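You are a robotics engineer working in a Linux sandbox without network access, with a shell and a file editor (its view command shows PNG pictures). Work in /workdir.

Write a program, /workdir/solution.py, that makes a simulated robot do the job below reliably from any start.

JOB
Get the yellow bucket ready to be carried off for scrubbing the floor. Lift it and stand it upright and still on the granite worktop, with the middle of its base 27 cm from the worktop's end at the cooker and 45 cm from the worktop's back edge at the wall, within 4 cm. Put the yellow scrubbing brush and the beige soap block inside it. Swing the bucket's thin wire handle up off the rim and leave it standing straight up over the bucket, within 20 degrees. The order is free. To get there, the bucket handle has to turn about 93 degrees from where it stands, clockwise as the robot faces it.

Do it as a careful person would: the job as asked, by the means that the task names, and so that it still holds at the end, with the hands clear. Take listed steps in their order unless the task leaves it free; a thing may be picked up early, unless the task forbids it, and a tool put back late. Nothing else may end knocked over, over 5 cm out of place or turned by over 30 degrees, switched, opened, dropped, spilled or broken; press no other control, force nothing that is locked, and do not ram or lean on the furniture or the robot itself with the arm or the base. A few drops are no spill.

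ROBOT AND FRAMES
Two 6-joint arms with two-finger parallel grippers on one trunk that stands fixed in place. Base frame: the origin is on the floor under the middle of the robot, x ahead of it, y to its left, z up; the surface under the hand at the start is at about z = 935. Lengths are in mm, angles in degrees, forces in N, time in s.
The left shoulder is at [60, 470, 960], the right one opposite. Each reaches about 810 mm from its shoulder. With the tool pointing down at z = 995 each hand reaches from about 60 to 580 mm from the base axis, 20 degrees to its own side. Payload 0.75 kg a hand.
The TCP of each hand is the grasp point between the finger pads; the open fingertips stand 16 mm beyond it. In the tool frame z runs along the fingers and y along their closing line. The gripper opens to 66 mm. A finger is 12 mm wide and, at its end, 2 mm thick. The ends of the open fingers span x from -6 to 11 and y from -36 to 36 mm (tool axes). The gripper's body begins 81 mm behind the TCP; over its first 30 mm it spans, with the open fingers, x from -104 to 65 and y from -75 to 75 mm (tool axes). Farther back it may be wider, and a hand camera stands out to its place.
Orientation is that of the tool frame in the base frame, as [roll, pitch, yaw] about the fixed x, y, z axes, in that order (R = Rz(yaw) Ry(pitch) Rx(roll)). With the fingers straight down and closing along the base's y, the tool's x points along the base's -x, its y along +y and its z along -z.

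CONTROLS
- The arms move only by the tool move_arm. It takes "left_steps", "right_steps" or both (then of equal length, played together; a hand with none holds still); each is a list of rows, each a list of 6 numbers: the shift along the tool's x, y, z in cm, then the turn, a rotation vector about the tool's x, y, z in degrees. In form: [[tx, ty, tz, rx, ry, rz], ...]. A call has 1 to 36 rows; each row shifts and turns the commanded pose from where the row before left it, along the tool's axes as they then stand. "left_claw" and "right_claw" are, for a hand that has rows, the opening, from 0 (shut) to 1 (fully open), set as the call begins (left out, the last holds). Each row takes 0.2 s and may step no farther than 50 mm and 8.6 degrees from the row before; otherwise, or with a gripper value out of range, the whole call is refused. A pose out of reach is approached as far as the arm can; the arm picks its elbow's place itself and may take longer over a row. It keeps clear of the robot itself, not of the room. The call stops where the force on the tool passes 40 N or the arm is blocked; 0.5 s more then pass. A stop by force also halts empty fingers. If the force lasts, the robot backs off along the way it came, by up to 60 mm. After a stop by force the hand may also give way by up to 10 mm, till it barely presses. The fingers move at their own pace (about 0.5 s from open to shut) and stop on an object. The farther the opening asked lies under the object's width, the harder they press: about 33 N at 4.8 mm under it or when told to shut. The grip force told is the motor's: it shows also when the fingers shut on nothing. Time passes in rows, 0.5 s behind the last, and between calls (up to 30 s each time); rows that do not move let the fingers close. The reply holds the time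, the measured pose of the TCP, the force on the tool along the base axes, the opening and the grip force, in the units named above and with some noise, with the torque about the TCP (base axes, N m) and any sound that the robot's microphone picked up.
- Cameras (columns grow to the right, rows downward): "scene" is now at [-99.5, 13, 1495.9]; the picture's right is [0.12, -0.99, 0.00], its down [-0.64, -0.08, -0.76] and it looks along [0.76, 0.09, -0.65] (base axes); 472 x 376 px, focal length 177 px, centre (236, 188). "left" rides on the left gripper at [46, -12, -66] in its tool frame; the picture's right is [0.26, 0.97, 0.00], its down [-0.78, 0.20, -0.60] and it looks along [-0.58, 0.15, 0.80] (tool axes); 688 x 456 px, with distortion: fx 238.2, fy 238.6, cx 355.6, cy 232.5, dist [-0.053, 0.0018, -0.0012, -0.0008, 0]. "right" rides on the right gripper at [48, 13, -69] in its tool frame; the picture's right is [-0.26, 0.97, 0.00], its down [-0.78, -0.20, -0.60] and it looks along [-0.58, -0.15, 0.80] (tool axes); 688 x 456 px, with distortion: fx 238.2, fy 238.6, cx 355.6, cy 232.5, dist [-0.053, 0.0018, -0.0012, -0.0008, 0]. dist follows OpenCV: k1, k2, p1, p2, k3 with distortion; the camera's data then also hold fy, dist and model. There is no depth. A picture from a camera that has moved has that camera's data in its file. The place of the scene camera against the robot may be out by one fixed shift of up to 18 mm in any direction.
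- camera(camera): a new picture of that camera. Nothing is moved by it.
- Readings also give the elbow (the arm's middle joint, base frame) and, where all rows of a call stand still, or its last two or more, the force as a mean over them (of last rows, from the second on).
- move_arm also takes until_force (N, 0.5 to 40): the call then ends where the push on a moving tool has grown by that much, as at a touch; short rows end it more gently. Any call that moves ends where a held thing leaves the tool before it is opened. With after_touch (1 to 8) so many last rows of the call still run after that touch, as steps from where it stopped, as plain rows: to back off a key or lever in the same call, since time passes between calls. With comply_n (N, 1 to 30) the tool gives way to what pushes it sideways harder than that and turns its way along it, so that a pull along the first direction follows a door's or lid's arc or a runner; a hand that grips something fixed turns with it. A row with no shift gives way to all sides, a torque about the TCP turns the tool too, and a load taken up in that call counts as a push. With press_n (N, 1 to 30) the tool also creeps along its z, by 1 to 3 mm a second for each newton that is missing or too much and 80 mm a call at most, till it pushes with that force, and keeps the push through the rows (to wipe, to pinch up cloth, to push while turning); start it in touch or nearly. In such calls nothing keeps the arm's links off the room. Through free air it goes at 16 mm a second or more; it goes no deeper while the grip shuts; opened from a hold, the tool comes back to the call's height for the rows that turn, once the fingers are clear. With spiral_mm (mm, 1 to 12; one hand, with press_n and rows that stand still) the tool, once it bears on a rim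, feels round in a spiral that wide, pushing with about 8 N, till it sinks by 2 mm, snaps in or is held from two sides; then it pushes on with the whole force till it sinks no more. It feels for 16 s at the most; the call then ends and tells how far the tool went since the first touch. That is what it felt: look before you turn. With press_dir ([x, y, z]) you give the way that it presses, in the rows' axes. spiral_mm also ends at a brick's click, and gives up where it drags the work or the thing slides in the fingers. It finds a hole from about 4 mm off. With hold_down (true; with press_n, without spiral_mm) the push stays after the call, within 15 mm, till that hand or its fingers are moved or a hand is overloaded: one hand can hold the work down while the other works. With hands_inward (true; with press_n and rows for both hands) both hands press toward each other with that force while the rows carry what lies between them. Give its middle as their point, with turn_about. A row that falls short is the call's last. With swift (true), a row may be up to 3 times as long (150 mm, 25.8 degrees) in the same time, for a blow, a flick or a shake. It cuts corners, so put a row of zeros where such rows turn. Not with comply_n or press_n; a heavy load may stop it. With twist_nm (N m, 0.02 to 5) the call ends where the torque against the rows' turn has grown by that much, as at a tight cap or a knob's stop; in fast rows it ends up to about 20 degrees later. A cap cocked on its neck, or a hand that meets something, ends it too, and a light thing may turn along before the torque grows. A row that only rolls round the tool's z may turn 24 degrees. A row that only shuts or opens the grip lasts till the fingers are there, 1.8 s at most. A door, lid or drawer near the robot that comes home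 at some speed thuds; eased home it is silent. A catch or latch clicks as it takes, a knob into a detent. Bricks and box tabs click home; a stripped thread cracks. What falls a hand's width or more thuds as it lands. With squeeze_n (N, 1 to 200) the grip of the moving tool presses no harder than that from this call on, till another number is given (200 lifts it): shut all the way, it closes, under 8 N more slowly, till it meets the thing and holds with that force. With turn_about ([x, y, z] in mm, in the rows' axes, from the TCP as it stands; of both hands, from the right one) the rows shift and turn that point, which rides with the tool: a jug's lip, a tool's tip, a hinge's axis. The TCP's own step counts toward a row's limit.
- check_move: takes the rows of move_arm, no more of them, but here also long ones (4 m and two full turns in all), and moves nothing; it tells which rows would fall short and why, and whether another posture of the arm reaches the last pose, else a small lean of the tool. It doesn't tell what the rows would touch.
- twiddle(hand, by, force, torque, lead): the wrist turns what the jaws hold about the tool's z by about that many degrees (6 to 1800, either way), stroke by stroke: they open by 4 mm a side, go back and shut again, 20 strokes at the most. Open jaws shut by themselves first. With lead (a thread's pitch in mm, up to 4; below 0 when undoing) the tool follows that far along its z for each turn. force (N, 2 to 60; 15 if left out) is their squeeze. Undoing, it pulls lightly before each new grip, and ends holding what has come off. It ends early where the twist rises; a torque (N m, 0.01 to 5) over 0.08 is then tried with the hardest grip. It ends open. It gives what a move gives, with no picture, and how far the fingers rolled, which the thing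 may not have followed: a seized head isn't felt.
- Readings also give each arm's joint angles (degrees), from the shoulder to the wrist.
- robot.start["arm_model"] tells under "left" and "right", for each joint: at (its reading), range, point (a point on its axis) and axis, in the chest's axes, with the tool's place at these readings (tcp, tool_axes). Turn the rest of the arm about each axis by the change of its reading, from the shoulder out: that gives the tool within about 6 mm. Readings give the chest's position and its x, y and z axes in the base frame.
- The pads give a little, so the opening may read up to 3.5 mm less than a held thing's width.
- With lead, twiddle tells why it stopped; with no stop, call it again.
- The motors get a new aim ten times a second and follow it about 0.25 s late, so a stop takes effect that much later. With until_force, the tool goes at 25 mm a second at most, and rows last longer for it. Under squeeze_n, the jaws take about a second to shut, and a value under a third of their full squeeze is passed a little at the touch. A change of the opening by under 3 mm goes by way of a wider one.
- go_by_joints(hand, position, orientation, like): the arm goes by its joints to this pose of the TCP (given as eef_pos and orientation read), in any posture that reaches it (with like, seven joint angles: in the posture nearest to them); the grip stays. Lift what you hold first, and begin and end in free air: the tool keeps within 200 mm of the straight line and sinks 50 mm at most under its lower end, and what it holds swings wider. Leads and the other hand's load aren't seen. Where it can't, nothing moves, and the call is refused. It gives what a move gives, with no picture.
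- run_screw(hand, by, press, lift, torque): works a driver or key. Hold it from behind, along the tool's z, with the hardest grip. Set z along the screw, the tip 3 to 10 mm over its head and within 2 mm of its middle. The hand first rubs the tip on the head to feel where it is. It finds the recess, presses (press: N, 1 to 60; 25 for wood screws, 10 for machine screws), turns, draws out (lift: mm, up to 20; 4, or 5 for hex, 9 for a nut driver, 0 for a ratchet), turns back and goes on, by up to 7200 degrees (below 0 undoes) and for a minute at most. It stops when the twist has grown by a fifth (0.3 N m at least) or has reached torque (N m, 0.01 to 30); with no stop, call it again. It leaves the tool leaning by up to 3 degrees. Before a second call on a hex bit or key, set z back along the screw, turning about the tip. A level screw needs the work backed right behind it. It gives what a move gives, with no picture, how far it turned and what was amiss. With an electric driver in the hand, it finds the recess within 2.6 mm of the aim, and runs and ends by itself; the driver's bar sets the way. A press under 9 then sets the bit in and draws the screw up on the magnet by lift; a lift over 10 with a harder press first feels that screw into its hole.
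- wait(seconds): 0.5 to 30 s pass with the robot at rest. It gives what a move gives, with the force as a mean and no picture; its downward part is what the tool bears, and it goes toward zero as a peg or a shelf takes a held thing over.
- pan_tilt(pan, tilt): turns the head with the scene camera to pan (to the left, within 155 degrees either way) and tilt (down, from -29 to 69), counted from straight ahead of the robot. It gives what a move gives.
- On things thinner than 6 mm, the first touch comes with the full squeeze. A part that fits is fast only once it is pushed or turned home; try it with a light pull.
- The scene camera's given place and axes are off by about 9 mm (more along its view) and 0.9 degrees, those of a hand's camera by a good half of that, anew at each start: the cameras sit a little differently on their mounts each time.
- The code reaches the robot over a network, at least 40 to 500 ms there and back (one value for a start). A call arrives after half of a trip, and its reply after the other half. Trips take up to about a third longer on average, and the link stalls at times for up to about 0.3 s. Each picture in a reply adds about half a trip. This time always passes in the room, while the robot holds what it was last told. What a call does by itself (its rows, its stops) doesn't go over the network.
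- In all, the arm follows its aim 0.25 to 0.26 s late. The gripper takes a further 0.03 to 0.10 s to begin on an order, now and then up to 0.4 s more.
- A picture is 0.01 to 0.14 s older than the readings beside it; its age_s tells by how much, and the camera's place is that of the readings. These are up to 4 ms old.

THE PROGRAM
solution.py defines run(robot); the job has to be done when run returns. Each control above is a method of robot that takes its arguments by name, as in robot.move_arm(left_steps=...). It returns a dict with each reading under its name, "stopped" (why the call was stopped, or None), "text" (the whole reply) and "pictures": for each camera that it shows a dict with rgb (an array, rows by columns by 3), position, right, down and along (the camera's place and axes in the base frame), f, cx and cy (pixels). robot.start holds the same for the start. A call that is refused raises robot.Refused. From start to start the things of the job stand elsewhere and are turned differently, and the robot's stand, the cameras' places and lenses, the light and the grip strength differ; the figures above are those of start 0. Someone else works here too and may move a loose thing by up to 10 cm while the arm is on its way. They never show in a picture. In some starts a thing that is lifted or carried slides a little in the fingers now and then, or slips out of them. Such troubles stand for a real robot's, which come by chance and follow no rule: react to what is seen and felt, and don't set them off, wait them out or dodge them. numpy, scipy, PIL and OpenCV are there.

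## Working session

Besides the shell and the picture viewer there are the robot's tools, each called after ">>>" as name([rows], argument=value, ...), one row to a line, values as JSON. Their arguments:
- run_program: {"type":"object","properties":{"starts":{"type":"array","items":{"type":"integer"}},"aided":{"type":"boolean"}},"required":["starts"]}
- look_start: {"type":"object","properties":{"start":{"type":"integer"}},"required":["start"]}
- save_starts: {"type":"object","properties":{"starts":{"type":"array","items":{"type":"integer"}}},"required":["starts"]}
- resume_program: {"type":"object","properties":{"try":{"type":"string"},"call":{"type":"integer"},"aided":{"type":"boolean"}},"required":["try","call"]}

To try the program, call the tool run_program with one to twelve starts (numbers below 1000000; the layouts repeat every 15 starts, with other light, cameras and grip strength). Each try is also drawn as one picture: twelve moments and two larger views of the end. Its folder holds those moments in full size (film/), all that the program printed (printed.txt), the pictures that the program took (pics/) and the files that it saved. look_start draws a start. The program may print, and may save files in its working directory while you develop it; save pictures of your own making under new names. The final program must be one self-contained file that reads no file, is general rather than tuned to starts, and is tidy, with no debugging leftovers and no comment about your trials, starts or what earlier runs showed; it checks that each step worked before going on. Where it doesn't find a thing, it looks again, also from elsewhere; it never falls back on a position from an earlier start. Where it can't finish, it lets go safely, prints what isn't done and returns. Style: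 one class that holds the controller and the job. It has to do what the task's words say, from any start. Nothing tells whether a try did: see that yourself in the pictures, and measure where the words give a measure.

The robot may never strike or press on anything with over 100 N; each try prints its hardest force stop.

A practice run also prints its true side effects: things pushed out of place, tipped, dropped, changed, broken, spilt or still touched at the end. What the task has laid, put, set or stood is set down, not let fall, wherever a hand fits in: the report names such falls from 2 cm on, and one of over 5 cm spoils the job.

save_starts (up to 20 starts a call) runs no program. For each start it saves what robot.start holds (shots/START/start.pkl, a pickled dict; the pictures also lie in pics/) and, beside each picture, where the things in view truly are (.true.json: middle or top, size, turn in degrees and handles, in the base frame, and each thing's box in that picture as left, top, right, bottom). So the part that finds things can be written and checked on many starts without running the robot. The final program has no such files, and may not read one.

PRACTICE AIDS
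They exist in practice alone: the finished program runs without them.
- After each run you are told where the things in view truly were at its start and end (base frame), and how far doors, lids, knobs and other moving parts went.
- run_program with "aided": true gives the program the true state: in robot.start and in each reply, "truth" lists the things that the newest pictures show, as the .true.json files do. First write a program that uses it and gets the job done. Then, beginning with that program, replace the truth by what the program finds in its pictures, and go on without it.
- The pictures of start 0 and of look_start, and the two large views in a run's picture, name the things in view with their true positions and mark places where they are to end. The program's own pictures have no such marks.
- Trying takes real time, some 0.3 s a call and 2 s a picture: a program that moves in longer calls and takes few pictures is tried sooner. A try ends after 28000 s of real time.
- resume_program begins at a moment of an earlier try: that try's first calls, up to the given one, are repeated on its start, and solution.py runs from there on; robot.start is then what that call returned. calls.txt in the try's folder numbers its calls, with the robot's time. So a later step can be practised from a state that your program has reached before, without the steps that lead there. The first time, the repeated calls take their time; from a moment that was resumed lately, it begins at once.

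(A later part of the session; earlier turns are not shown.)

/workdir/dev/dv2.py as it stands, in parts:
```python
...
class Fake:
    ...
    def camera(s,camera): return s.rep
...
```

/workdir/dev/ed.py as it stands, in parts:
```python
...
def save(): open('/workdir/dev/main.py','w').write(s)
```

>>> run_program(starts=[4500,4501,4502,4503,4504,4505,4506,4507])

```text
start 4500: the program ran to its end; ended at 210 s after 114 calls; force stops 0; side effects: none; picture: runs/027_start4500/film.png
truly, at the start (base frame, mm): bucket middle [470.0, -140.0, 1055.0], turned 180.0 degrees; far worktop top [510.0, 170.0, 949.0], turned -90.0 degrees; scrubbing brush middle [575.0, 287.0, 991.0], turned 91.0 degrees; soap block middle [439.0, 344.0, 968.0], turned -25.0 degrees; bucket handle middle [470.0, -34.0, 1139.0], turned to 93.0 degrees (shut 93.0, open -93.0); front left burner knob middle [318.0, -473.0, 832.0], turned to 0.0 degrees (shut 0.0, open 180.0); back left burner knob middle [318.0, -545.0, 832.0], turned to 0.0 degrees (shut 0.0, open 180.0); oven dial middle [318.0, -340.0, 832.0], turned to 0.0 degrees (shut 0.0, open 240.0); middle burner knob middle [318.0, -618.0, 832.0], turned to 0.0 degrees (shut 0.0, open 180.0); cooker glass lid middle [542.0, -675.0, 940.0], turned to -0.0 degrees (shut 0.0, open 90.0); oven light button middle [323.0, -750.0, 850.0], slid to -0.0 (shut 0.0, open 3.0)
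truly, at the end (base frame, mm): bucket middle [499.0, 47.0, 1055.0], turned -164.0 degrees; far worktop top [510.0, 170.0, 949.0], turned -90.0 degrees; scrubbing brush middle [497.0, 50.0, 1032.0], turned 144.0 degrees; soap block middle [491.0, 56.0, 971.0], turned -34.0 degrees; bucket handle middle [498.0, 49.0, 1251.0], turned to 1.3 degrees (shut 93.0, open -93.0); front left burner knob middle [318.0, -473.0, 832.0], turned to 0.0 degrees (shut 0.0, open 180.0); back left burner knob middle [318.0, -545.0, 832.0], turned to 0.0 degrees (shut 0.0, open 180.0); oven dial middle [318.0, -340.0, 832.0], turned to 0.0 degrees (shut 0.0, open 240.0); middle burner knob middle [318.0, -618.0, 832.0], turned to 0.0 degrees (shut 0.0, open 180.0); cooker glass lid middle [542.0, -675.0, 940.0], turned to -0.0 degrees (shut 0.0, open 90.0); oven light button middle [323.0, -750.0, 850.0], slid to -0.0 (shut 0.0, open 3.0)
truly, parts that move: bucket handle turns from 93 (shut) to -93 (open) degrees: 93 at the start, -1.9 to 93 on the way, 1.3 at the end; front left burner knob turns from 0 (shut) to 180 (open) degrees: 0 at the start, 0 to 0 on the way, 0 at the end; back left burner knob turns from 0 (shut) to 180 (open) degrees: 0 at the start, 0 to 0 on the way, 0 at the end; oven dial turns from 0 (shut) to 240 (open) degrees: 0 at the start, 0 to 0 on the way, 0 at the end; middle burner knob turns from 0 (shut) to 180 (open) degrees: 0 at the start, 0 to 0 on the way, 0 at the end; cooker glass lid turns from 0 (shut) to 90 (open) degrees: -0 at the start, -0 to -0 on the way, -0 at the end; oven light button slides from 0 (shut) to 3 (open) mm: -0 at the start, -0 to -0 on the way, -0 at the end; top green drawer slides from 0 (shut) to 390 (open) mm: 0 at the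 start, 0 to 0 on the way, 0 at the end
The bucket stands ready.

start 4501: the program ran to its end; ended at 332 s after 192 calls; force stops 0; side effects: none; picture: runs/027_start4501/film.png
truly, at the start (base frame, mm): bucket middle [543.0, -84.0, 1055.0], turned -90.0 degrees; far worktop top [460.0, 170.0, 949.0], turned -90.0 degrees; scrubbing brush middle [543.0, 310.0, 991.0], turned -1.0 degrees; soap block middle [385.0, 255.0, 968.0], turned -176.0 degrees; bucket handle middle [437.0, -85.0, 1139.0], turned to 93.0 degrees (shut 93.0, open -93.0); front left burner knob middle [268.0, -473.0, 832.0], turned to 0.0 degrees (shut 0.0, open 180.0); back left burner knob middle [268.0, -545.0, 832.0], turned to 0.0 degrees (shut 0.0, open 180.0); oven dial middle [268.0, -340.0, 832.0], turned to 0.0 degrees (shut 0.0, open 240.0); cooker glass lid middle [492.0, -675.0, 940.0], turned to -0.0 degrees (shut 0.0, open 90.0); middle burner knob middle [268.0, -618.0, 832.0], turned to 0.0 degrees (shut 0.0, open 180.0); coffee cup middle [692.0, 636.0, 1196.0], turned 71.0 degrees
truly, at the end (base frame, mm): bucket middle [452.0, 44.0, 1055.0], turned -117.0 degrees; far worktop top [460.0, 170.0, 949.0], turned -90.0 degrees; scrubbing brush middle [454.0, 48.0, 1032.0], turned -44.0 degrees; soap block middle [442.0, 56.0, 971.0], turned 136.0 degrees; bucket handle middle [440.0, 50.0, 1250.0], turned to 7.1 degrees (shut 93.0, open -93.0); front left burner knob middle [268.0, -473.0, 832.0], turned to 0.0 degrees (shut 0.0, open 180.0); back left burner knob middle [268.0, -545.0, 832.0], turned to 0.0 degrees (shut 0.0, open 180.0); oven dial middle [268.0, -340.0, 832.0], turned to 0.0 degrees (shut 0.0, open 240.0); cooker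 glass lid middle [492.0, -675.0, 940.0], turned to -0.0 degrees (shut 0.0, open 90.0); middle burner knob middle [268.0, -618.0, 832.0], turned to 0.0 degrees (shut 0.0, open 180.0); coffee cup middle [692.0, 636.0, 1196.0], turned 71.0 degrees
truly, parts that move: bucket handle turns from 93 (shut) to -93 (open) degrees: 93 at the start, -4.3 to 93 on the way, 7.1 at the end; front left burner knob turns from 0 (shut) to 180 (open) degrees: 0 at the start, 0 to 0 on the way, 0 at the end; back left burner knob turns from 0 (shut) to 180 (open) degrees: 0 at the start, 0 to 0 on the way, 0 at the end; oven dial turns from 0 (shut) to 240 (open) degrees: 0 at the start, 0 to 0 on the way, 0 at the end; cooker glass lid turns from 0 (shut) to 90 (open) degrees: -0 at the start, -0 to -0 on the way, -0 at the end; middle burner knob turns from 0 (shut) to 180 (open) degrees: 0 at the start, 0 to 0 on the way, 0 at the end; top green drawer slides from 0 (shut) to 390 (open) mm: 0 at the start, 0 to 0 on the way, 0 at the end
Trying again: the soap is not where it was
Trying again: the fingers do not hold the handle's grip
Trying again: the fingers do not hold the handle's grip
The bucket stands ready.

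start 4502: the program ran to its end; ended at 282 s after 131 calls; force stops 0; side effects: none; picture: runs/027_start4502/film.png
truly, at the start (base frame, mm): bucket middle [523.0, -45.0, 1055.0], turned -74.0 degrees; far worktop top [510.0, 170.0, 949.0], turned -90.0 degrees; scrubbing brush middle [579.0, 289.0, 991.0], turned -34.0 degrees; soap block middle [386.0, 355.0, 968.0], turned 180.0 degrees; bucket handle middle [421.0, -74.0, 1139.0], turned to 93.0 degrees (shut 93.0, open -93.0); front left burner knob middle [318.0, -473.0, 832.0], turned to 0.0 degrees (shut 0.0, open 180.0); back left burner knob middle [318.0, -545.0, 832.0], turned to 0.0 degrees (shut 0.0, open 180.0); oven dial middle [318.0, -340.0, 832.0], turned to 0.0 degrees (shut 0.0, open 240.0); middle burner knob middle [318.0, -618.0, 832.0], turned to 0.0 degrees (shut 0.0, open 180.0); cooker glass lid middle [542.0, -675.0, 940.0], turned to -0.0 degrees (shut 0.0, open 90.0); oven light button middle [323.0, -750.0, 850.0], slid to -0.0 (shut 0.0, open 3.0)
truly, at the end (base frame, mm): bucket middle [509.0, 44.0, 1055.0], turned -129.0 degrees; far worktop top [510.0, 170.0, 949.0], turned -90.0 degrees; scrubbing brush middle [505.0, 45.0, 1032.0], turned -44.0 degrees; soap block middle [501.0, 49.0, 971.0], turned 134.0 degrees; bucket handle middle [499.0, 51.0, 1251.0], turned to 6.5 degrees (shut 93.0, open -93.0); front left burner knob middle [318.0, -473.0, 832.0], turned to 0.0 degrees (shut 0.0, open 180.0); back left burner knob middle [318.0, -545.0, 832.0], turned to 0.0 degrees (shut 0.0, open 180.0); oven dial middle [318.0, -340.0, 832.0], turned to 0.0 degrees (shut 0.0, open 240.0); middle burner knob middle [318.0, -618.0, 832.0], turned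 to 0.0 degrees (shut 0.0, open 180.0); cooker glass lid middle [542.0, -675.0, 940.0], turned to -0.0 degrees (shut 0.0, open 90.0); oven light button middle [323.0, -750.0, 850.0], slid to -0.0 (shut 0.0, open 3.0)
truly, parts that move: bucket handle turns from 93 (shut) to -93 (open) degrees: 93 at the start, -5.7 to 93 on the way, 6.5 at the end; front left burner knob turns from 0 (shut) to 180 (open) degrees: 0 at the start, 0 to 0 on the way, 0 at the end; back left burner knob turns from 0 (shut) to 180 (open) degrees: 0 at the start, 0 to 0 on the way, 0 at the end; oven dial turns from 0 (shut) to 240 (open) degrees: 0 at the start, 0 to 0 on the way, 0 at the end; middle burner knob turns from 0 (shut) to 180 (open) degrees: 0 at the start, 0 to 0 on the way, 0 at the end; cooker glass lid turns from 0 (shut) to 90 (open) degrees: -0 at the start, -0 to -0 on the way, -0 at the end; oven light button slides from 0 (shut) to 3 (open) mm: -0 at the start, -0 to -0 on the way, -0 at the end; top green drawer slides from 0 (shut) to 390 (open) mm: 0 at the start, 0 to 0 on the way, 0 at the end
The bucket stands ready.

start 4503: the program ran to its end; ended at 222 s after 124 calls; force stops 0; side effects: none; picture: runs/027_start4503/film.png
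truly, at the start (base frame, mm): bucket middle [479.0, -122.0, 1055.0], turned 91.0 degrees; far worktop top [510.0, 170.0, 949.0], turned -90.0 degrees; scrubbing brush middle [527.0, 330.0, 991.0], turned -162.0 degrees; soap block middle [373.0, 265.0, 968.0], turned -164.0 degrees; front left burner knob middle [318.0, -473.0, 832.0], turned to 0.0 degrees (shut 0.0, open 180.0); back left burner knob middle [318.0, -545.0, 832.0], turned to 0.0 degrees (shut 0.0, open 180.0); oven dial middle [318.0, -340.0, 832.0], turned to 0.0 degrees (shut 0.0, open 240.0); middle burner knob middle [318.0, -618.0, 832.0], turned to 0.0 degrees (shut 0.0, open 180.0); cooker glass lid middle [542.0, -675.0, 940.0], turned to -0.0 degrees (shut 0.0, open 90.0); oven light button middle [323.0, -750.0, 850.0], slid to -0.0 (shut 0.0, open 3.0)
truly, at the end (base frame, mm): bucket middle [502.0, 52.0, 1055.0], turned -170.0 degrees; far worktop top [510.0, 170.0, 949.0], turned -90.0 degrees; scrubbing brush middle [495.0, 51.0, 1032.0], turned 135.0 degrees; soap block middle [501.0, 52.0, 971.0], turned 136.0 degrees; bucket handle middle [502.0, 51.0, 1251.0], turned to -0.6 degrees (shut 93.0, open -93.0); front left burner knob middle [318.0, -473.0, 832.0], turned to 0.0 degrees (shut 0.0, open 180.0); back left burner knob middle [318.0, -545.0, 832.0], turned to 0.0 degrees (shut 0.0, open 180.0); oven dial middle [318.0, -340.0, 832.0], turned to 0.0 degrees (shut 0.0, open 240.0); middle burner knob middle [318.0, -618.0, 832.0], turned to 0.0 degrees (shut 0.0, open 180.0); cooker glass lid middle [542.0, -675.0, 940.0], turned to -0.0 degrees (shut 0.0, open 90.0); oven light button middle [323.0, -750.0, 850.0], slid to -0.0 (shut 0.0, open 3.0)
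truly, parts that move: front left burner knob turns from 0 (shut) to 180 (open) degrees: 0 at the start, 0 to 0 on the way, 0 at the end; back left burner knob turns from 0 (shut) to 180 (open) degrees: 0 at the start, 0 to 0 on the way, 0 at the end; oven dial turns from 0 (shut) to 240 (open) degrees: 0 at the start, 0 to 0 on the way, 0 at the end; middle burner knob turns from 0 (shut) to 180 (open) degrees: 0 at the start, 0 to 0 on the way, 0 at the end; cooker glass lid turns from 0 (shut) to 90 (open) degrees: -0 at the start, -0 to -0 on the way, -0 at the end; oven light button slides from 0 (shut) to 3 (open) mm: -0 at the start, -0 to -0 on the way, -0 at the end; bucket handle turns from 93 (shut) to -93 (open) degrees: 93 at the start, -0.6 to 93 on the way, -0.6 at the end; top green drawer slides from 0 (shut) to 390 (open) mm: 0 at the start, 0 to 0 on the way, 0 at the end
Trying again: no hand can carry the bucket by its rim
The bucket stands ready.

start 4504: the program ran to its end; ended at 197 s after 107 calls; force stops 0; side effects: none; picture: runs/027_start4504/film.png
truly, at the start (base frame, mm): bucket middle [503.0, -98.0, 1055.0], turned 80.0 degrees; far worktop top [510.0, 170.0, 949.0], turned -90.0 degrees; scrubbing brush middle [652.0, 336.0, 991.0], turned 25.0 degrees; soap block middle [483.0, 268.0, 968.0], turned -42.0 degrees; front left burner knob middle [318.0, -473.0, 832.0], turned to 0.0 degrees (shut 0.0, open 180.0); back left burner knob middle [318.0, -545.0, 832.0], turned to 0.0 degrees (shut 0.0, open 180.0); oven dial middle [318.0, -340.0, 832.0], turned to 0.0 degrees (shut 0.0, open 240.0); middle burner knob middle [318.0, -618.0, 832.0], turned to 0.0 degrees (shut 0.0, open 180.0); cooker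 glass lid middle [542.0, -675.0, 940.0], turned to -0.0 degrees (shut 0.0, open 90.0); oven light button middle [323.0, -750.0, 850.0], slid to -0.0 (shut 0.0, open 3.0)
truly, at the end (base frame, mm): bucket middle [503.0, 44.0, 1055.0], turned -155.0 degrees; far worktop top [510.0, 170.0, 949.0], turned -90.0 degrees; scrubbing brush middle [500.0, 47.0, 1032.0], turned -45.0 degrees; bucket handle middle [500.0, 49.0, 1251.0], turned to 3.3 degrees (shut 93.0, open -93.0); front left burner knob middle [318.0, -473.0, 832.0], turned to 0.0 degrees (shut 0.0, open 180.0); back left burner knob middle [318.0, -545.0, 832.0], turned to 0.0 degrees (shut 0.0, open 180.0); oven dial middle [318.0, -340.0, 832.0], turned to 0.0 degrees (shut 0.0, open 240.0); middle burner knob middle [318.0, -618.0, 832.0], turned to 0.0 degrees (shut 0.0, open 180.0); cooker glass lid middle [542.0, -675.0, 940.0], turned to -0.0 degrees (shut 0.0, open 90.0); oven light button middle [323.0, -750.0, 850.0], slid to -0.0 (shut 0.0, open 3.0)
truly, parts that move: front left burner knob turns from 0 (shut) to 180 (open) degrees: 0 at the start, 0 to 0 on the way, 0 at the end; back left burner knob turns from 0 (shut) to 180 (open) degrees: 0 at the start, 0 to 0 on the way, 0 at the end; oven dial turns from 0 (shut) to 240 (open) degrees: 0 at the start, 0 to 0 on the way, 0 at the end; middle burner knob turns from 0 (shut) to 180 (open) degrees: 0 at the start, 0 to 0 on the way, 0 at the end; cooker glass lid turns from 0 (shut) to 90 (open) degrees: -0 at the start, -0 to -0 on the way, -0 at the end; oven light button slides from 0 (shut) to 3 (open) mm: -0 at the start, -0 to -0 on the way, -0 at the end; bucket handle turns from 93 (shut) to -93 (open) degrees: 93 at the start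, -0.3 to 93 on the way, 3.3 at the end; top green drawer slides from 0 (shut) to 390 (open) mm: 0 at the start, 0 to 0 on the way, 0 at the end
The bucket stands ready.

start 4505: the program ran to its end; ended at 298 s after 149 calls; force stops 0; side effects: none; picture: runs/027_start4505/film.png
truly, at the start (base frame, mm): bucket middle [487.0, -47.0, 1055.0], turned 7.0 degrees; far worktop top [510.0, 170.0, 949.0], turned -90.0 degrees; scrubbing brush middle [548.0, 410.0, 991.0], turned 62.0 degrees; soap block middle [406.0, 262.0, 968.0], turned 145.0 degrees; bucket handle middle [500.0, -152.0, 1139.0], turned to 93.0 degrees (shut 93.0, open -93.0); front left burner knob middle [318.0, -473.0, 832.0], turned to 0.0 degrees (shut 0.0, open 180.0); back left burner knob middle [318.0, -545.0, 832.0], turned to 0.0 degrees (shut 0.0, open 180.0); oven dial middle [318.0, -340.0, 832.0], turned to 0.0 degrees (shut 0.0, open 240.0); middle burner knob middle [318.0, -618.0, 832.0], turned to 0.0 degrees (shut 0.0, open 180.0); cooker glass lid middle [542.0, -675.0, 940.0], turned to -0.0 degrees (shut 0.0, open 90.0); oven light button middle [323.0, -750.0, 850.0], slid to -0.0 (shut 0.0, open 3.0)
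truly, at the end (base frame, mm): bucket middle [509.0, 48.0, 1055.0], turned -119.0 degrees; far worktop top [510.0, 170.0, 949.0], turned -90.0 degrees; scrubbing brush middle [512.0, 48.0, 1032.0], turned -48.0 degrees; soap block middle [506.0, 51.0, 971.0], turned 132.0 degrees; bucket handle middle [507.0, 49.0, 1251.0], turned to 1.4 degrees (shut 93.0, open -93.0); front left burner knob middle [318.0, -473.0, 832.0], turned to 0.0 degrees (shut 0.0, open 180.0); back left burner knob middle [318.0, -545.0, 832.0], turned to 0.0 degrees (shut 0.0, open 180.0); oven dial middle [318.0, -340.0, 832.0], turned to 0.0 degrees (shut 0.0, open 240.0); middle burner knob middle [318.0, -618.0, 832.0], turned to 0.0 degrees (shut 0.0, open 180.0); cooker glass lid middle [542.0, -675.0, 940.0], turned to -0.0 degrees (shut 0.0, open 90.0); oven light button middle [323.0, -750.0, 850.0], slid to -0.0 (shut 0.0, open 3.0)
truly, parts that move: bucket handle turns from 93 (shut) to -93 (open) degrees: 93 at the start, 0.6 to 93 on the way, 1.4 at the end; front left burner knob turns from 0 (shut) to 180 (open) degrees: 0 at the start, 0 to 0 on the way, 0 at the end; back left burner knob turns from 0 (shut) to 180 (open) degrees: 0 at the start, 0 to 0 on the way, 0 at the end; oven dial turns from 0 (shut) to 240 (open) degrees: 0 at the start, 0 to 0 on the way, 0 at the end; middle burner knob turns from 0 (shut) to 180 (open) degrees: 0 at the start, 0 to 0 on the way, 0 at the end; cooker glass lid turns from 0 (shut) to 90 (open) degrees: -0 at the start, -0 to -0 on the way, -0 at the end; oven light button slides from 0 (shut) to 3 (open) mm: -0 at the start, -0 to -0 on the way, -0 at the end; top green drawer slides from 0 (shut) to 390 (open) mm: 0 at the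 start, 0 to 0 on the way, 0 at the end
Trying again: the bucket has been moved
The bucket stands ready.

start 4506: the program ran to its end; ended at 245 s after 127 calls; force stops 0; side effects: none; picture: runs/027_start4506/film.png
truly, at the start (base frame, mm): bucket middle [502.0, -136.0, 1055.0], turned 80.0 degrees; far worktop top [460.0, 120.0, 949.0], turned -90.0 degrees; scrubbing brush middle [571.0, 310.0, 991.0], turned -116.0 degrees; soap block middle [419.0, 319.0, 968.0], turned -143.0 degrees; front left burner knob middle [268.0, -523.0, 832.0], turned to 0.0 degrees (shut 0.0, open 180.0); oven dial middle [268.0, -390.0, 832.0], turned to 0.0 degrees (shut 0.0, open 240.0); back left burner knob middle [268.0, -595.0, 832.0], turned to 0.0 degrees (shut 0.0, open 180.0); middle burner knob middle [268.0, -668.0, 832.0], turned to 0.0 degrees (shut 0.0, open 180.0); cooker glass lid middle [492.0, -725.0, 940.0], turned to -0.0 degrees (shut 0.0, open 90.0); coffee cup middle [692.0, 586.0, 1196.0], turned 71.0 degrees; coffee cup middle [691.0, 619.0, 1051.0], turned 7.0 degrees
truly, at the end (base frame, mm): bucket middle [448.0, -4.0, 1055.0], turned -171.0 degrees; far worktop top [460.0, 120.0, 949.0], turned -90.0 degrees; scrubbing brush middle [442.0, -5.0, 1032.0], turned 134.0 degrees; soap block middle [443.0, -3.0, 971.0], turned 132.0 degrees; bucket handle middle [448.0, -4.0, 1251.0], turned to 0.0 degrees (shut 93.0, open -93.0); front left burner knob middle [268.0, -523.0, 832.0], turned to 0.0 degrees (shut 0.0, open 180.0); oven dial middle [268.0, -390.0, 832.0], turned to 0.0 degrees (shut 0.0, open 240.0); back left burner knob middle [268.0, -595.0, 832.0], turned to 0.0 degrees (shut 0.0, open 180.0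); middle burner knob middle [268.0, -668.0, 832.0], turned to 0.0 degrees (shut 0.0, open 180.0); cooker glass lid middle [492.0, -725.0, 940.0], turned to -0.0 degrees (shut 0.0, open 90.0); coffee cup middle [692.0, 586.0, 1196.0], turned 71.0 degrees; coffee cup middle [691.0, 619.0, 1051.0], turned 7.0 degrees
truly, parts that move: front left burner knob turns from 0 (shut) to 180 (open) degrees: 0 at the start, 0 to 0 on the way, 0 at the end; oven dial turns from 0 (shut) to 240 (open) degrees: 0 at the start, 0 to 0 on the way, 0 at the end; back left burner knob turns from 0 (shut) to 180 (open) degrees: 0 at the start, 0 to 0 on the way, 0 at the end; middle burner knob turns from 0 (shut) to 180 (open) degrees: 0 at the start, 0 to 0 on the way, 0 at the end; cooker glass lid turns from 0 (shut) to 90 (open) degrees: -0 at the start, -0 to -0 on the way, -0 at the end; bucket handle turns from 93 (shut) to -93 (open) degrees: 93 at the start, 0 to 93 on the way, 0 at the end; top green drawer slides from 0 (shut) to 390 (open) mm: 0 at the start, 0 to 0 on the way, 0 at the end; microwave time dial turns from 0 (shut) to 330 (open) degrees: -0 at the start, -0 to -0 on the way, -0 at the end
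Trying again: no hand can carry the bucket by its rim
The bucket stands ready.

start 4507: the program ran to its end; ended at 236 s after 123 calls; force stops 0; side effects: none; picture: runs/027_start4507/film.png
truly, at the start (base frame, mm): bucket middle [381.0, -35.0, 1055.0], turned 76.0 degrees; far worktop top [460.0, 220.0, 949.0], turned -90.0 degrees; scrubbing brush middle [505.0, 462.0, 991.0], turned 56.0 degrees; soap block middle [314.0, 333.0, 968.0], turned -60.0 degrees; back left burner knob middle [268.0, -495.0, 832.0], turned to 0.0 degrees (shut 0.0, open 180.0); cooker glass lid middle [492.0, -625.0, 940.0], turned to -0.0 degrees (shut 0.0, open 90.0); front left burner knob middle [268.0, -423.0, 832.0], turned to 0.0 degrees (shut 0.0, open 180.0); middle burner knob middle [268.0, -568.0, 832.0], turned to 0.0 degrees (shut 0.0, open 180.0); oven dial middle [268.0, -290.0, 832.0], turned to 0.0 degrees (shut 0.0, open 240.0); coffee cup middle [692.0, 686.0, 1196.0], turned 71.0 degrees
truly, at the end (base frame, mm): bucket middle [452.0, 107.0, 1055.0], turned -178.0 degrees; far worktop top [460.0, 220.0, 949.0], turned -90.0 degrees; scrubbing brush middle [453.0, 111.0, 1032.0], turned -26.0 degrees; soap block middle [446.0, 110.0, 971.0], turned -25.0 degrees; bucket handle middle [452.0, 116.0, 1251.0], turned to 4.8 degrees (shut 93.0, open -93.0); back left burner knob middle [268.0, -495.0, 832.0], turned to 0.0 degrees (shut 0.0, open 180.0); cooker glass lid middle [492.0, -625.0, 940.0], turned to -0.0 degrees (shut 0.0, open 90.0); front left burner knob middle [268.0, -423.0, 832.0], turned to 0.0 degrees (shut 0.0, open 180.0); middle burner knob middle [268.0, -568.0, 832.0], turned to 0.0 degrees (shut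 0.0, open 180.0); oven dial middle [268.0, -290.0, 832.0], turned to 0.0 degrees (shut 0.0, open 240.0); coffee cup middle [692.0, 686.0, 1196.0], turned 71.0 degrees
truly, parts that move: back left burner knob turns from 0 (shut) to 180 (open) degrees: 0 at the start, 0 to 0 on the way, 0 at the end; cooker glass lid turns from 0 (shut) to 90 (open) degrees: -0 at the start, -0 to -0 on the way, -0 at the end; front left burner knob turns from 0 (shut) to 180 (open) degrees: 0 at the start, 0 to 0 on the way, 0 at the end; middle burner knob turns from 0 (shut) to 180 (open) degrees: 0 at the start, 0 to 0 on the way, 0 at the end; oven dial turns from 0 (shut) to 240 (open) degrees: 0 at the start, 0 to 0 on the way, 0 at the end; bucket handle turns from 93 (shut) to -93 (open) degrees: 93 at the start, 2 to 93 on the way, 4.8 at the end; oven light button slides from 0 (shut) to 3 (open) mm: -0 at the start, -0 to -0 on the way, -0 at the end; top green drawer slides from 0 (shut) to 390 (open) mm: 0 at the start, 0 to 0 on the way, 0 at the end
Trying again: stopped in row 5 (left hand): the held thing left the tool; the commanded pose is now the measured one
The bucket stands ready.
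```

```bash
cd /workdir/runs/027_start4501; ls; wc -l calls.txt; sed -n 105,192p calls.txt | cut -c1-260
```

```text
calls.txt
film
film.png
pics
printed.txt
solution.py
192 calls.txt
105 185.2 s move_arm
106 186.8 s move_arm
107 188.0 s move_arm
108 190.2 s move_arm
109 192.1 s move_arm
110 192.2 s camera
111 193.7 s move_arm
112 195.2 s move_arm
113 196.8 s move_arm
114 197.8 s move_arm
115 200.0 s move_arm
116 201.8 s move_arm
117 201.9 s camera
118 202.8 s move_arm
119 204.6 s move_arm
120 206.6 s move_arm
121 213.5 s move_arm
122 213.6 s camera
123 218.3 s move_arm
124 218.4 s camera
125 220.2 s move_arm
126 221.2 s move_arm
127 222.2 s move_arm
128 222.4 s camera
129 225.8 s move_arm
130 226.0 s camera
131 227.9 s move_arm
132 229.7 s move_arm
133 231.7 s move_arm
134 237.3 s move_arm
135 237.4 s camera
136 241.8 s move_arm
137 241.9 s camera
138 243.6 s move_arm
139 244.6 s move_arm
140 244.7 s camera
141 248.1 s move_arm
142 248.2 s camera
143 250.2 s move_arm
144 252.0 s move_arm
145 254.0 s move_arm
146 259.6 s move_arm
147 259.7 s camera
148 264.5 s move_arm
149 264.6 s camera
150 266.1 s move_arm
151 267.1 s move_arm
152 267.2 s camera
153 268.6 s move_arm
154 269.7 s move_arm
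155 270.7 s move_arm
156 270.8 s camera
157 270.9 s camera
158 273.0 s move_arm
159 276.2 s move_arm
160 276.3 s camera
161 277.6 s move_arm
162 278.6 s move_arm
163 284.4 s move_arm
164 286.8 s move_arm
165 289.2 s move_arm
166 289.3 s camera
167 290.8 s move_arm
168 292.2 s move_arm
169 296.2 s move_arm
170 297.2 s move_arm
171 299.4 s move_arm
172 301.4 s move_arm
173 301.5 s camera
174 303.0 s move_arm
175 304.4 s move_arm
176 306.0 s move_arm
177 307.0 s move_arm
178 309.2 s move_arm
179 311.1 s move_arm
180 311.2 s camera
181 312.7 s move_arm
182 314.1 s move_arm
183 315.8 s move_arm
184 316.8 s move_arm
185 319.0 s move_arm
186 320.8 s move_arm
187 320.9 s camera
188 321.9 s move_arm
189 323.5 s move_arm
190 325.5 s move_arm
191 331.9 s move_arm
192 332.1 s camera
```

View /workdir/runs/027_start4501/film.png

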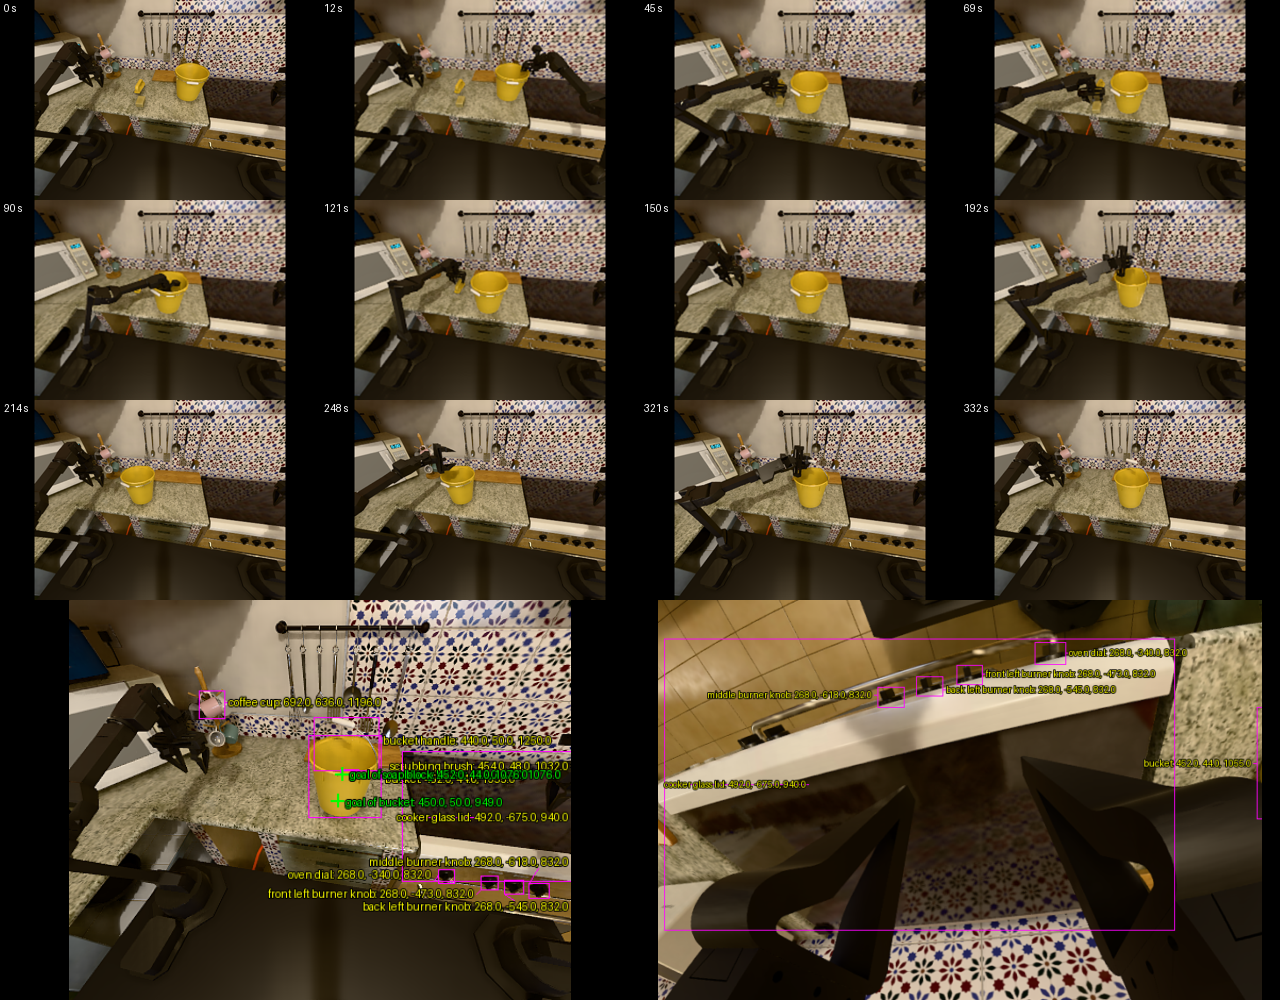

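```bash
cd /workdir/runs/027_start4501; ls pics | grep png | tr '\n' ' '; sed -n 85,106p calls.txt | tr '\n' ';'; cat printed.txt
```

```text
000_left.png 000_right.png 000_scene.png 001_scene.png 002_left.png 003_scene.png 006_right.png 009_right.png 023_scene.png 026_left.png 027_left.png 029_left.png 032_left.png 034_left.png 039_scene.png 042_left.png 043_left.png 045_left.png 048_left.png 051_left.png 053_left.png 059_scene.png 067_left.png 068_left.png 071_scene.png 073_left.png 074_left.png 077_left.png 080_left.png 083_left.png 089_left.png 094_scene.png 101_left.png 102_left.png 105_scene.png 107_left.png 112_left.png 116_left.png 117_left.png 121_left.png 127_scene.png 135_scene.png 142_scene.png 148_scene.png 150_left.png 154_left.png 157_scene.png 162_scene.png 164_left.png 167_left.png 169_scene.png 174_scene.png 176_left.png 179_left.png 183_left.png 184_left.png 188_left.png 194_scene.png 201_scene.png 208_scene.png 215_scene.png 220_scene.png 85 157.4 s move_arm;86 157.5 s camera;87 159.0 s move_arm;88 160.0 s move_arm;89 161.0 s move_arm;90 161.1 s camera;91 162.6 s move_arm;92 163.7 s move_arm;93 164.7 s move_arm;94 164.8 s camera;95 165.0 s camera;96 166.9 s move_arm;97 170.1 s move_arm;98 170.2 s camera;99 171.4 s move_arm;100 177.4 s move_arm;101 179.8 s move_arm;102 182.2 s move_arm;103 182.3 s camera;104 183.8 s move_arm;105 185.2 s move_arm;106 186.8 s move_arm;Trying again: the soap is not where it was
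Trying again: the fingers do not hold the handle's grip
Trying again: the fingers do not hold the handle's grip
The bucket stands ready.
```

```bash
cd /workdir/runs/027_start4501; python - <<'EOF'
from PIL import Image, ImageDraw
import glob
fs=[f for f in sorted(glob.glob('pics/*_scene.png')) if int(f[5:8])>=105]
W=Image.new('RGB',(5*300,3*290))
for i,f in enumerate(fs):
    im=Image.open(f).convert('RGB').crop((130,70,330,250)).resize((300,270),Image.LANCZOS)
    W.paste(im,((i%5)*300,(i//5)*290+18)); ImageDraw.Draw(W).text(((i%5)*300+4,(i//5)*290+3),f,fill='white')
W.save('/tmp/m.png')
EOF
```

```text
(no output)
```

View /tmp/m.png

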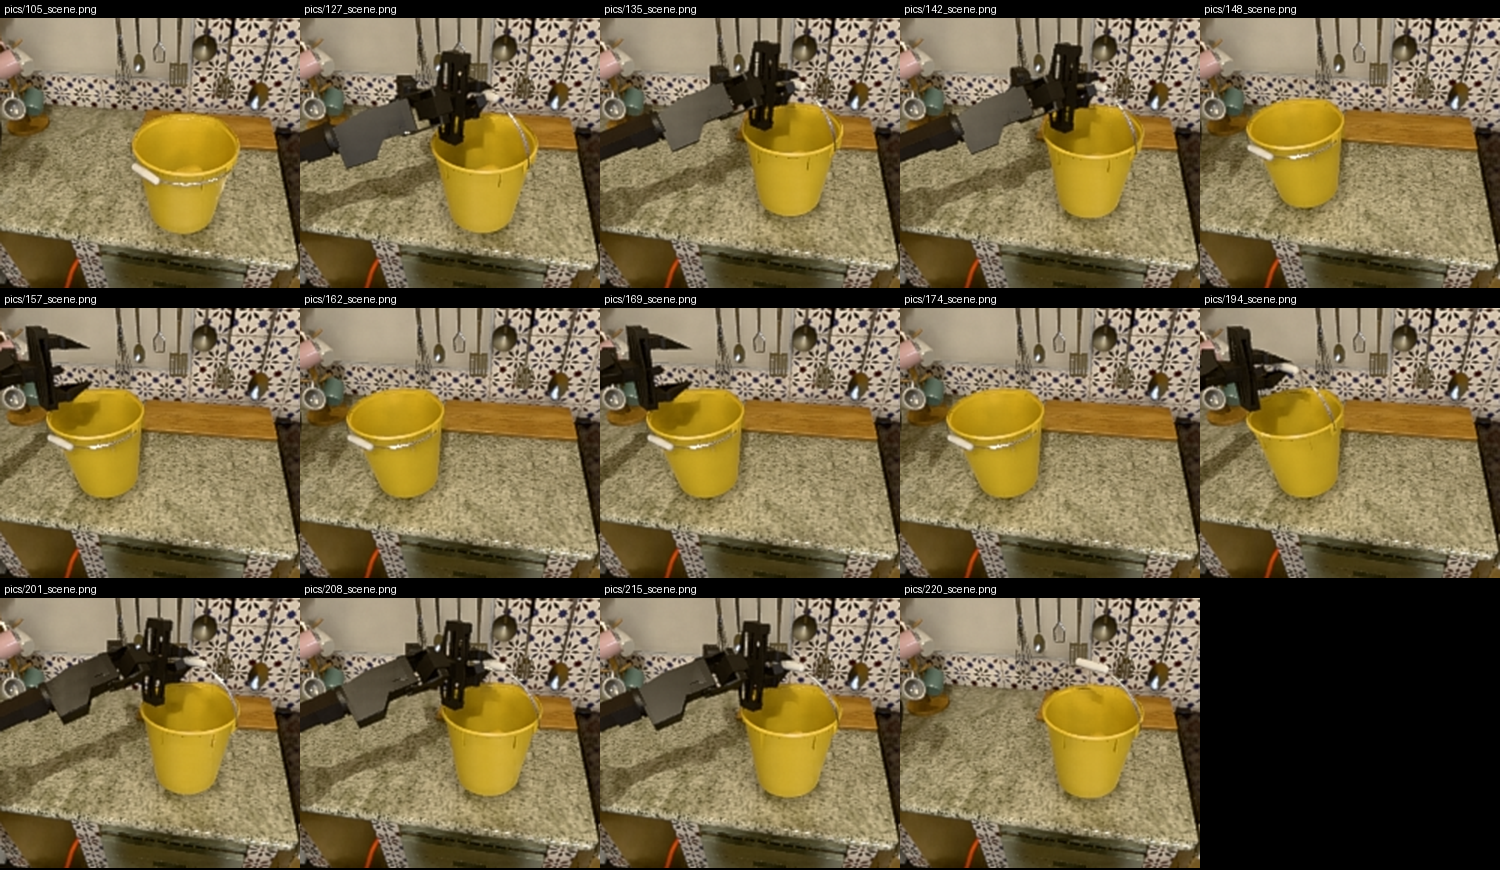

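```bash
cd /workdir/dev; cat > peek.py <<'EOF'
def run(robot):
    s = robot.start
    for k in s:
        if k.startswith("left") : print(k, s[k])
    r = robot.camera(camera="scene")
    for t in r.get("truth", []):
        if "bucket" in str(t.get("name", t)) : print(t)
    robot.camera(camera="left")
EOF
cp peek.py ../solution.py
```

```text
(no output)
```

>>> resume_program(try="027_start4501", call=119, aided=true)

```text
start 4501: the program ran to its end; ended at 205 s after 2 calls; force stops 0; side effects: pail/bail is still touched; picture: runs/028_start4501/film.png
truly, at the start (base frame, mm): bucket middle [543.0, -84.0, 1055.0], turned -90.0 degrees; far worktop top [460.0, 170.0, 949.0], turned -90.0 degrees; scrubbing brush middle [543.0, 310.0, 991.0], turned -1.0 degrees; soap block middle [385.0, 255.0, 968.0], turned -176.0 degrees; bucket handle middle [437.0, -85.0, 1139.0], turned to 93.0 degrees (shut 93.0, open -93.0); front left burner knob middle [268.0, -473.0, 832.0], turned to 0.0 degrees (shut 0.0, open 180.0); back left burner knob middle [268.0, -545.0, 832.0], turned to 0.0 degrees (shut 0.0, open 180.0); oven dial middle [268.0, -340.0, 832.0], turned to 0.0 degrees (shut 0.0, open 240.0); cooker glass lid middle [492.0, -675.0, 940.0], turned to -0.0 degrees (shut 0.0, open 90.0); middle burner knob middle [268.0, -618.0, 832.0], turned to 0.0 degrees (shut 0.0, open 180.0); coffee cup middle [692.0, 636.0, 1196.0], turned 71.0 degrees
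truly, at the end (base frame, mm): bucket middle [452.0, 42.0, 1055.0], turned -126.0 degrees; far worktop top [460.0, 170.0, 949.0], turned -90.0 degrees; scrubbing brush middle [455.0, 46.0, 1032.0], turned -52.0 degrees; soap block middle [444.0, 55.0, 971.0], turned 127.0 degrees; bucket handle middle [402.0, 77.0, 1232.0], turned to 35.1 degrees (shut 93.0, open -93.0); front left burner knob middle [268.0, -473.0, 832.0], turned to 0.0 degrees (shut 0.0, open 180.0); back left burner knob middle [268.0, -545.0, 832.0], turned to 0.0 degrees (shut 0.0, open 180.0); oven dial middle [268.0, -340.0, 832.0], turned to 0.0 degrees (shut 0.0, open 240.0); cooker glass lid middle [492.0, -675.0, 940.0], turned to -0.0 degrees (shut 0.0, open 90.0); middle burner knob middle [268.0, -618.0, 832.0], turned to 0.0 degrees (shut 0.0, open 180.0); tea strainer middle [850.0, 45.0, 1271.0], turned -90.0 degrees; potato masher middle [850.0, 125.0, 1226.0], turned -90.0 degrees; slotted spoon middle [850.0, -30.0, 1206.0], turned -90.0 degrees; bottle opener middle [851.0, 187.0, 1265.0], turned -90.0 degrees; sauce spoon middle [850.0, 255.0, 1246.0], turned -90.0 degrees; long bread board middle [788.0, 15.0, 957.0], turned -89.0 degrees
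truly, parts that move: bucket handle turns from 93 (shut) to -93 (open) degrees: 93 at the start, -0.9 to 93 on the way, 35.1 at the end; front left burner knob turns from 0 (shut) to 180 (open) degrees: 0 at the start, 0 to 0 on the way, 0 at the end; back left burner knob turns from 0 (shut) to 180 (open) degrees: 0 at the start, 0 to 0 on the way, 0 at the end; oven dial turns from 0 (shut) to 240 (open) degrees: 0 at the start, 0 to 0 on the way, 0 at the end; cooker glass lid turns from 0 (shut) to 90 (open) degrees: -0 at the start, -0 to -0 on the way, -0 at the end; middle burner knob turns from 0 (shut) to 180 (open) degrees: 0 at the start, 0 to 0 on the way, 0 at the end; top green drawer slides from 0 (shut) to 390 (open) mm: 0 at the start, 0 to 0 on the way, 0 at the end
left_eef_pos [455.6, 41.8, 1263.0]
left_orientation [-97.8, 1.2, -120.5]
left_wrist_force [-9.8, 13.8, -10.3]
left_mean force [-9.41, 13.58, -8.14]
left_torque [-0.03, -0.11, -0.03]
left_gripper_width 66.0
left_gripper_force 0.0
left_joint angles [55.6, 8.0, 0.0, 74.1, -58.6, 29.6, 147.4]
left_elbow [116.9, 387.0, 1248.9]
left joints allow a turn about the tool's z of [320.0, -20.0]
{'name': 'bucket', 'centre': [452.0, 42.0, 1055.0], 'size': [224.0, 221.0, 212.0], 'yaw': -126.0, 'tilt': 0, 'foot_top_z': [949.0, 1161.0]}
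{'name': 'bucket handle', 'centre': [402.0, 77.0, 1232.0], 'handles': [[397.0, 81.0, 1241.0]], 'moves': 'turns', 'axis': [-0.58, -0.81, 0.0], 'pivot': [452.0, 42.0, 1145.0], 'now': 35.1, 'shut_open': [93.0, -93.0]}
```

>>> resume_program(try="027_start4501", call=118, aided=true)

```text
start 4501: the program ran to its end; ended at 203 s after 2 calls; force stops 0; side effects: pail/bail is still touched; picture: runs/029_start4501/film.png
truly, at the start (base frame, mm): bucket middle [543.0, -84.0, 1055.0], turned -90.0 degrees; far worktop top [460.0, 170.0, 949.0], turned -90.0 degrees; scrubbing brush middle [543.0, 310.0, 991.0], turned -1.0 degrees; soap block middle [385.0, 255.0, 968.0], turned -176.0 degrees; bucket handle middle [437.0, -85.0, 1139.0], turned to 93.0 degrees (shut 93.0, open -93.0); front left burner knob middle [268.0, -473.0, 832.0], turned to 0.0 degrees (shut 0.0, open 180.0); back left burner knob middle [268.0, -545.0, 832.0], turned to 0.0 degrees (shut 0.0, open 180.0); oven dial middle [268.0, -340.0, 832.0], turned to 0.0 degrees (shut 0.0, open 240.0); cooker glass lid middle [492.0, -675.0, 940.0], turned to -0.0 degrees (shut 0.0, open 90.0); middle burner knob middle [268.0, -618.0, 832.0], turned to 0.0 degrees (shut 0.0, open 180.0); coffee cup middle [692.0, 636.0, 1196.0], turned 71.0 degrees
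truly, at the end (base frame, mm): bucket middle [453.0, 43.0, 1057.0], turned -126.0 degrees; far worktop top [460.0, 170.0, 949.0], turned -90.0 degrees; scrubbing brush middle [456.0, 47.0, 1034.0], turned -52.0 degrees; soap block middle [444.0, 55.0, 973.0], turned 127.0 degrees; bucket handle middle [448.0, 54.0, 1253.0], turned to 5.9 degrees (shut 93.0, open -93.0); front left burner knob middle [268.0, -473.0, 832.0], turned to 0.0 degrees (shut 0.0, open 180.0); back left burner knob middle [268.0, -545.0, 832.0], turned to 0.0 degrees (shut 0.0, open 180.0); oven dial middle [268.0, -340.0, 832.0], turned to 0.0 degrees (shut 0.0, open 240.0); cooker glass lid middle [492.0, -675.0, 940.0], turned to -0.0 degrees (shut 0.0, open 90.0); middle burner knob middle [268.0, -618.0, 832.0], turned to 0.0 degrees (shut 0.0, open 180.0); tea strainer middle [850.0, 45.0, 1271.0], turned -90.0 degrees; potato masher middle [850.0, 125.0, 1226.0], turned -90.0 degrees; slotted spoon middle [850.0, -30.0, 1206.0], turned -90.0 degrees; bottle opener middle [851.0, 187.0, 1265.0], turned -90.0 degrees; sauce spoon middle [850.0, 255.0, 1246.0], turned -90.0 degrees; long bread board middle [788.0, 15.0, 957.0], turned -89.0 degrees
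truly, parts that move: bucket handle turns from 93 (shut) to -93 (open) degrees: 93 at the start, -0.9 to 93 on the way, 5.9 at the end; front left burner knob turns from 0 (shut) to 180 (open) degrees: 0 at the start, 0 to 0 on the way, 0 at the end; back left burner knob turns from 0 (shut) to 180 (open) degrees: 0 at the start, 0 to 0 on the way, 0 at the end; oven dial turns from 0 (shut) to 240 (open) degrees: 0 at the start, 0 to 0 on the way, 0 at the end; cooker glass lid turns from 0 (shut) to 90 (open) degrees: -0 at the start, -0 to -0 on the way, -0 at the end; middle burner knob turns from 0 (shut) to 180 (open) degrees: 0 at the start, 0 to 0 on the way, 0 at the end; top green drawer slides from 0 (shut) to 390 (open) mm: 0 at the start, 0 to 0 on the way, 0 at the end
left_eef_pos [452.7, 40.2, 1262.0]
left_orientation [-97.9, 1.5, -120.6]
left_wrist_force [-11.2, 12.8, -8.6]
left_torque [0.24, 0.19, 0.36]
left_gripper_width 11.1
left_gripper_force 5.0
left_joint angles [56.0, 7.9, 0.0, 74.4, -59.2, 29.9, 147.7]
left_elbow [116.1, 387.1, 1249.0]
left joints allow a turn about the tool's z of [320.0, -20.0]
{'name': 'bucket', 'centre': [453.0, 43.0, 1057.0], 'size': [224.0, 221.0, 212.0], 'yaw': -126.0, 'tilt': 2, 'foot_top_z': [948.0, 1167.0]}
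{'name': 'bucket handle', 'centre': [448.0, 54.0, 1253.0], 'handles': [[447.0, 54.0, 1263.0]], 'moves': 'turns', 'axis': [-0.58, -0.81, 0.03], 'pivot': [455.0, 45.0, 1147.0], 'now': 5.9, 'shut_open': [93.0, -93.0]}
```

>>> resume_program(try="027_start4501", call=120, aided=true)

```text
start 4501: the program ran to its end; ended at 207 s after 2 calls; force stops 0; side effects: pail/bail is still touched; picture: runs/030_start4501/film.png
truly, at the start (base frame, mm): bucket middle [543.0, -84.0, 1055.0], turned -90.0 degrees; far worktop top [460.0, 170.0, 949.0], turned -90.0 degrees; scrubbing brush middle [543.0, 310.0, 991.0], turned -1.0 degrees; soap block middle [385.0, 255.0, 968.0], turned -176.0 degrees; bucket handle middle [437.0, -85.0, 1139.0], turned to 93.0 degrees (shut 93.0, open -93.0); front left burner knob middle [268.0, -473.0, 832.0], turned to 0.0 degrees (shut 0.0, open 180.0); back left burner knob middle [268.0, -545.0, 832.0], turned to 0.0 degrees (shut 0.0, open 180.0); oven dial middle [268.0, -340.0, 832.0], turned to 0.0 degrees (shut 0.0, open 240.0); cooker glass lid middle [492.0, -675.0, 940.0], turned to -0.0 degrees (shut 0.0, open 90.0); middle burner knob middle [268.0, -618.0, 832.0], turned to 0.0 degrees (shut 0.0, open 180.0); coffee cup middle [692.0, 636.0, 1196.0], turned 71.0 degrees
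truly, at the end (base frame, mm): bucket middle [435.0, 51.0, 1055.0], turned -126.0 degrees; far worktop top [460.0, 170.0, 949.0], turned -90.0 degrees; scrubbing brush middle [438.0, 56.0, 1032.0], turned -53.0 degrees; soap block middle [427.0, 65.0, 971.0], turned 127.0 degrees; bucket handle middle [387.0, 86.0, 1233.0], turned to 34.2 degrees (shut 93.0, open -93.0); front left burner knob middle [268.0, -473.0, 832.0], turned to 0.0 degrees (shut 0.0, open 180.0); back left burner knob middle [268.0, -545.0, 832.0], turned to 0.0 degrees (shut 0.0, open 180.0); oven dial middle [268.0, -340.0, 832.0], turned to 0.0 degrees (shut 0.0, open 240.0); cooker glass lid middle [492.0, -675.0, 940.0], turned to -0.0 degrees (shut 0.0, open 90.0); middle burner knob middle [268.0, -618.0, 832.0], turned to 0.0 degrees (shut 0.0, open 180.0)
truly, parts that move: bucket handle turns from 93 (shut) to -93 (open) degrees: 93 at the start, 34.2 to 93 on the way, 34.2 at the end; front left burner knob turns from 0 (shut) to 180 (open) degrees: 0 at the start, 0 to 0 on the way, 0 at the end; back left burner knob turns from 0 (shut) to 180 (open) degrees: 0 at the start, 0 to 0 on the way, 0 at the end; oven dial turns from 0 (shut) to 240 (open) degrees: 0 at the start, 0 to 0 on the way, 0 at the end; cooker glass lid turns from 0 (shut) to 90 (open) degrees: -0 at the start, -0 to -0 on the way, -0 at the end; middle burner knob turns from 0 (shut) to 180 (open) degrees: 0 at the start, 0 to 0 on the way, 0 at the end
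left_eef_pos [387.1, 78.7, 1269.3]
left_orientation [-98.0, 1.5, -120.1]
left_wrist_force [9.7, -15.1, 6.3]
left_torque [-0.11, -0.04, -0.31]
left_gripper_width 66.0
left_gripper_force 0.0
left_joint angles [62.0, -5.0, 0.0, 88.7, -66.4, 35.1, 155.4]
left_elbow [76.1, 441.1, 1264.0]
left joints allow a turn about the tool's z of [330.0, -20.0]
{'name': 'bucket', 'centre': [435.0, 51.0, 1055.0], 'size': [224.0, 221.0, 212.0], 'yaw': -126.0, 'tilt': 0, 'foot_top_z': [949.0, 1161.0]}
{'name': 'bucket handle', 'centre': [387.0, 86.0, 1233.0], 'handles': [[382.0, 89.0, 1242.0]], 'moves': 'turns', 'axis': [-0.58, -0.81, 0.0], 'pivot': [435.0, 51.0, 1145.0], 'now': 34.2, 'shut_open': [93.0, -93.0]}
```

```bash
cd /workdir/runs; ls 028*/pics 029*/pics 030*/pics; python - <<'EOF'
from PIL import Image, ImageDraw
import glob
W=Image.new('RGB',(688+600,3*456))
for i,r in enumerate(['029','028','030']):
    l=sorted(glob.glob(r+'_start4501/pics/*_left.png'))[-1]; s=sorted(glob.glob(r+'_start4501/pics/*_scene.png'))[-1]
    W.paste(Image.open(l).convert('RGB'),(0,i*456))
    W.paste(Image.open(s).convert('RGB').crop((190,80,310,171)).resize((600,455),Image.LANCZOS),(688,i*456))
W.save('/tmp/m.png')
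EOF
```

```text
028_start4501/pics:
147_scene.json
147_scene.png
148_left.json
148_left.png

029_start4501/pics:
146_scene.json
146_scene.png
147_left.json
147_left.png

030_start4501/pics:
149_scene.json
149_scene.png
150_left.json
150_left.png
```

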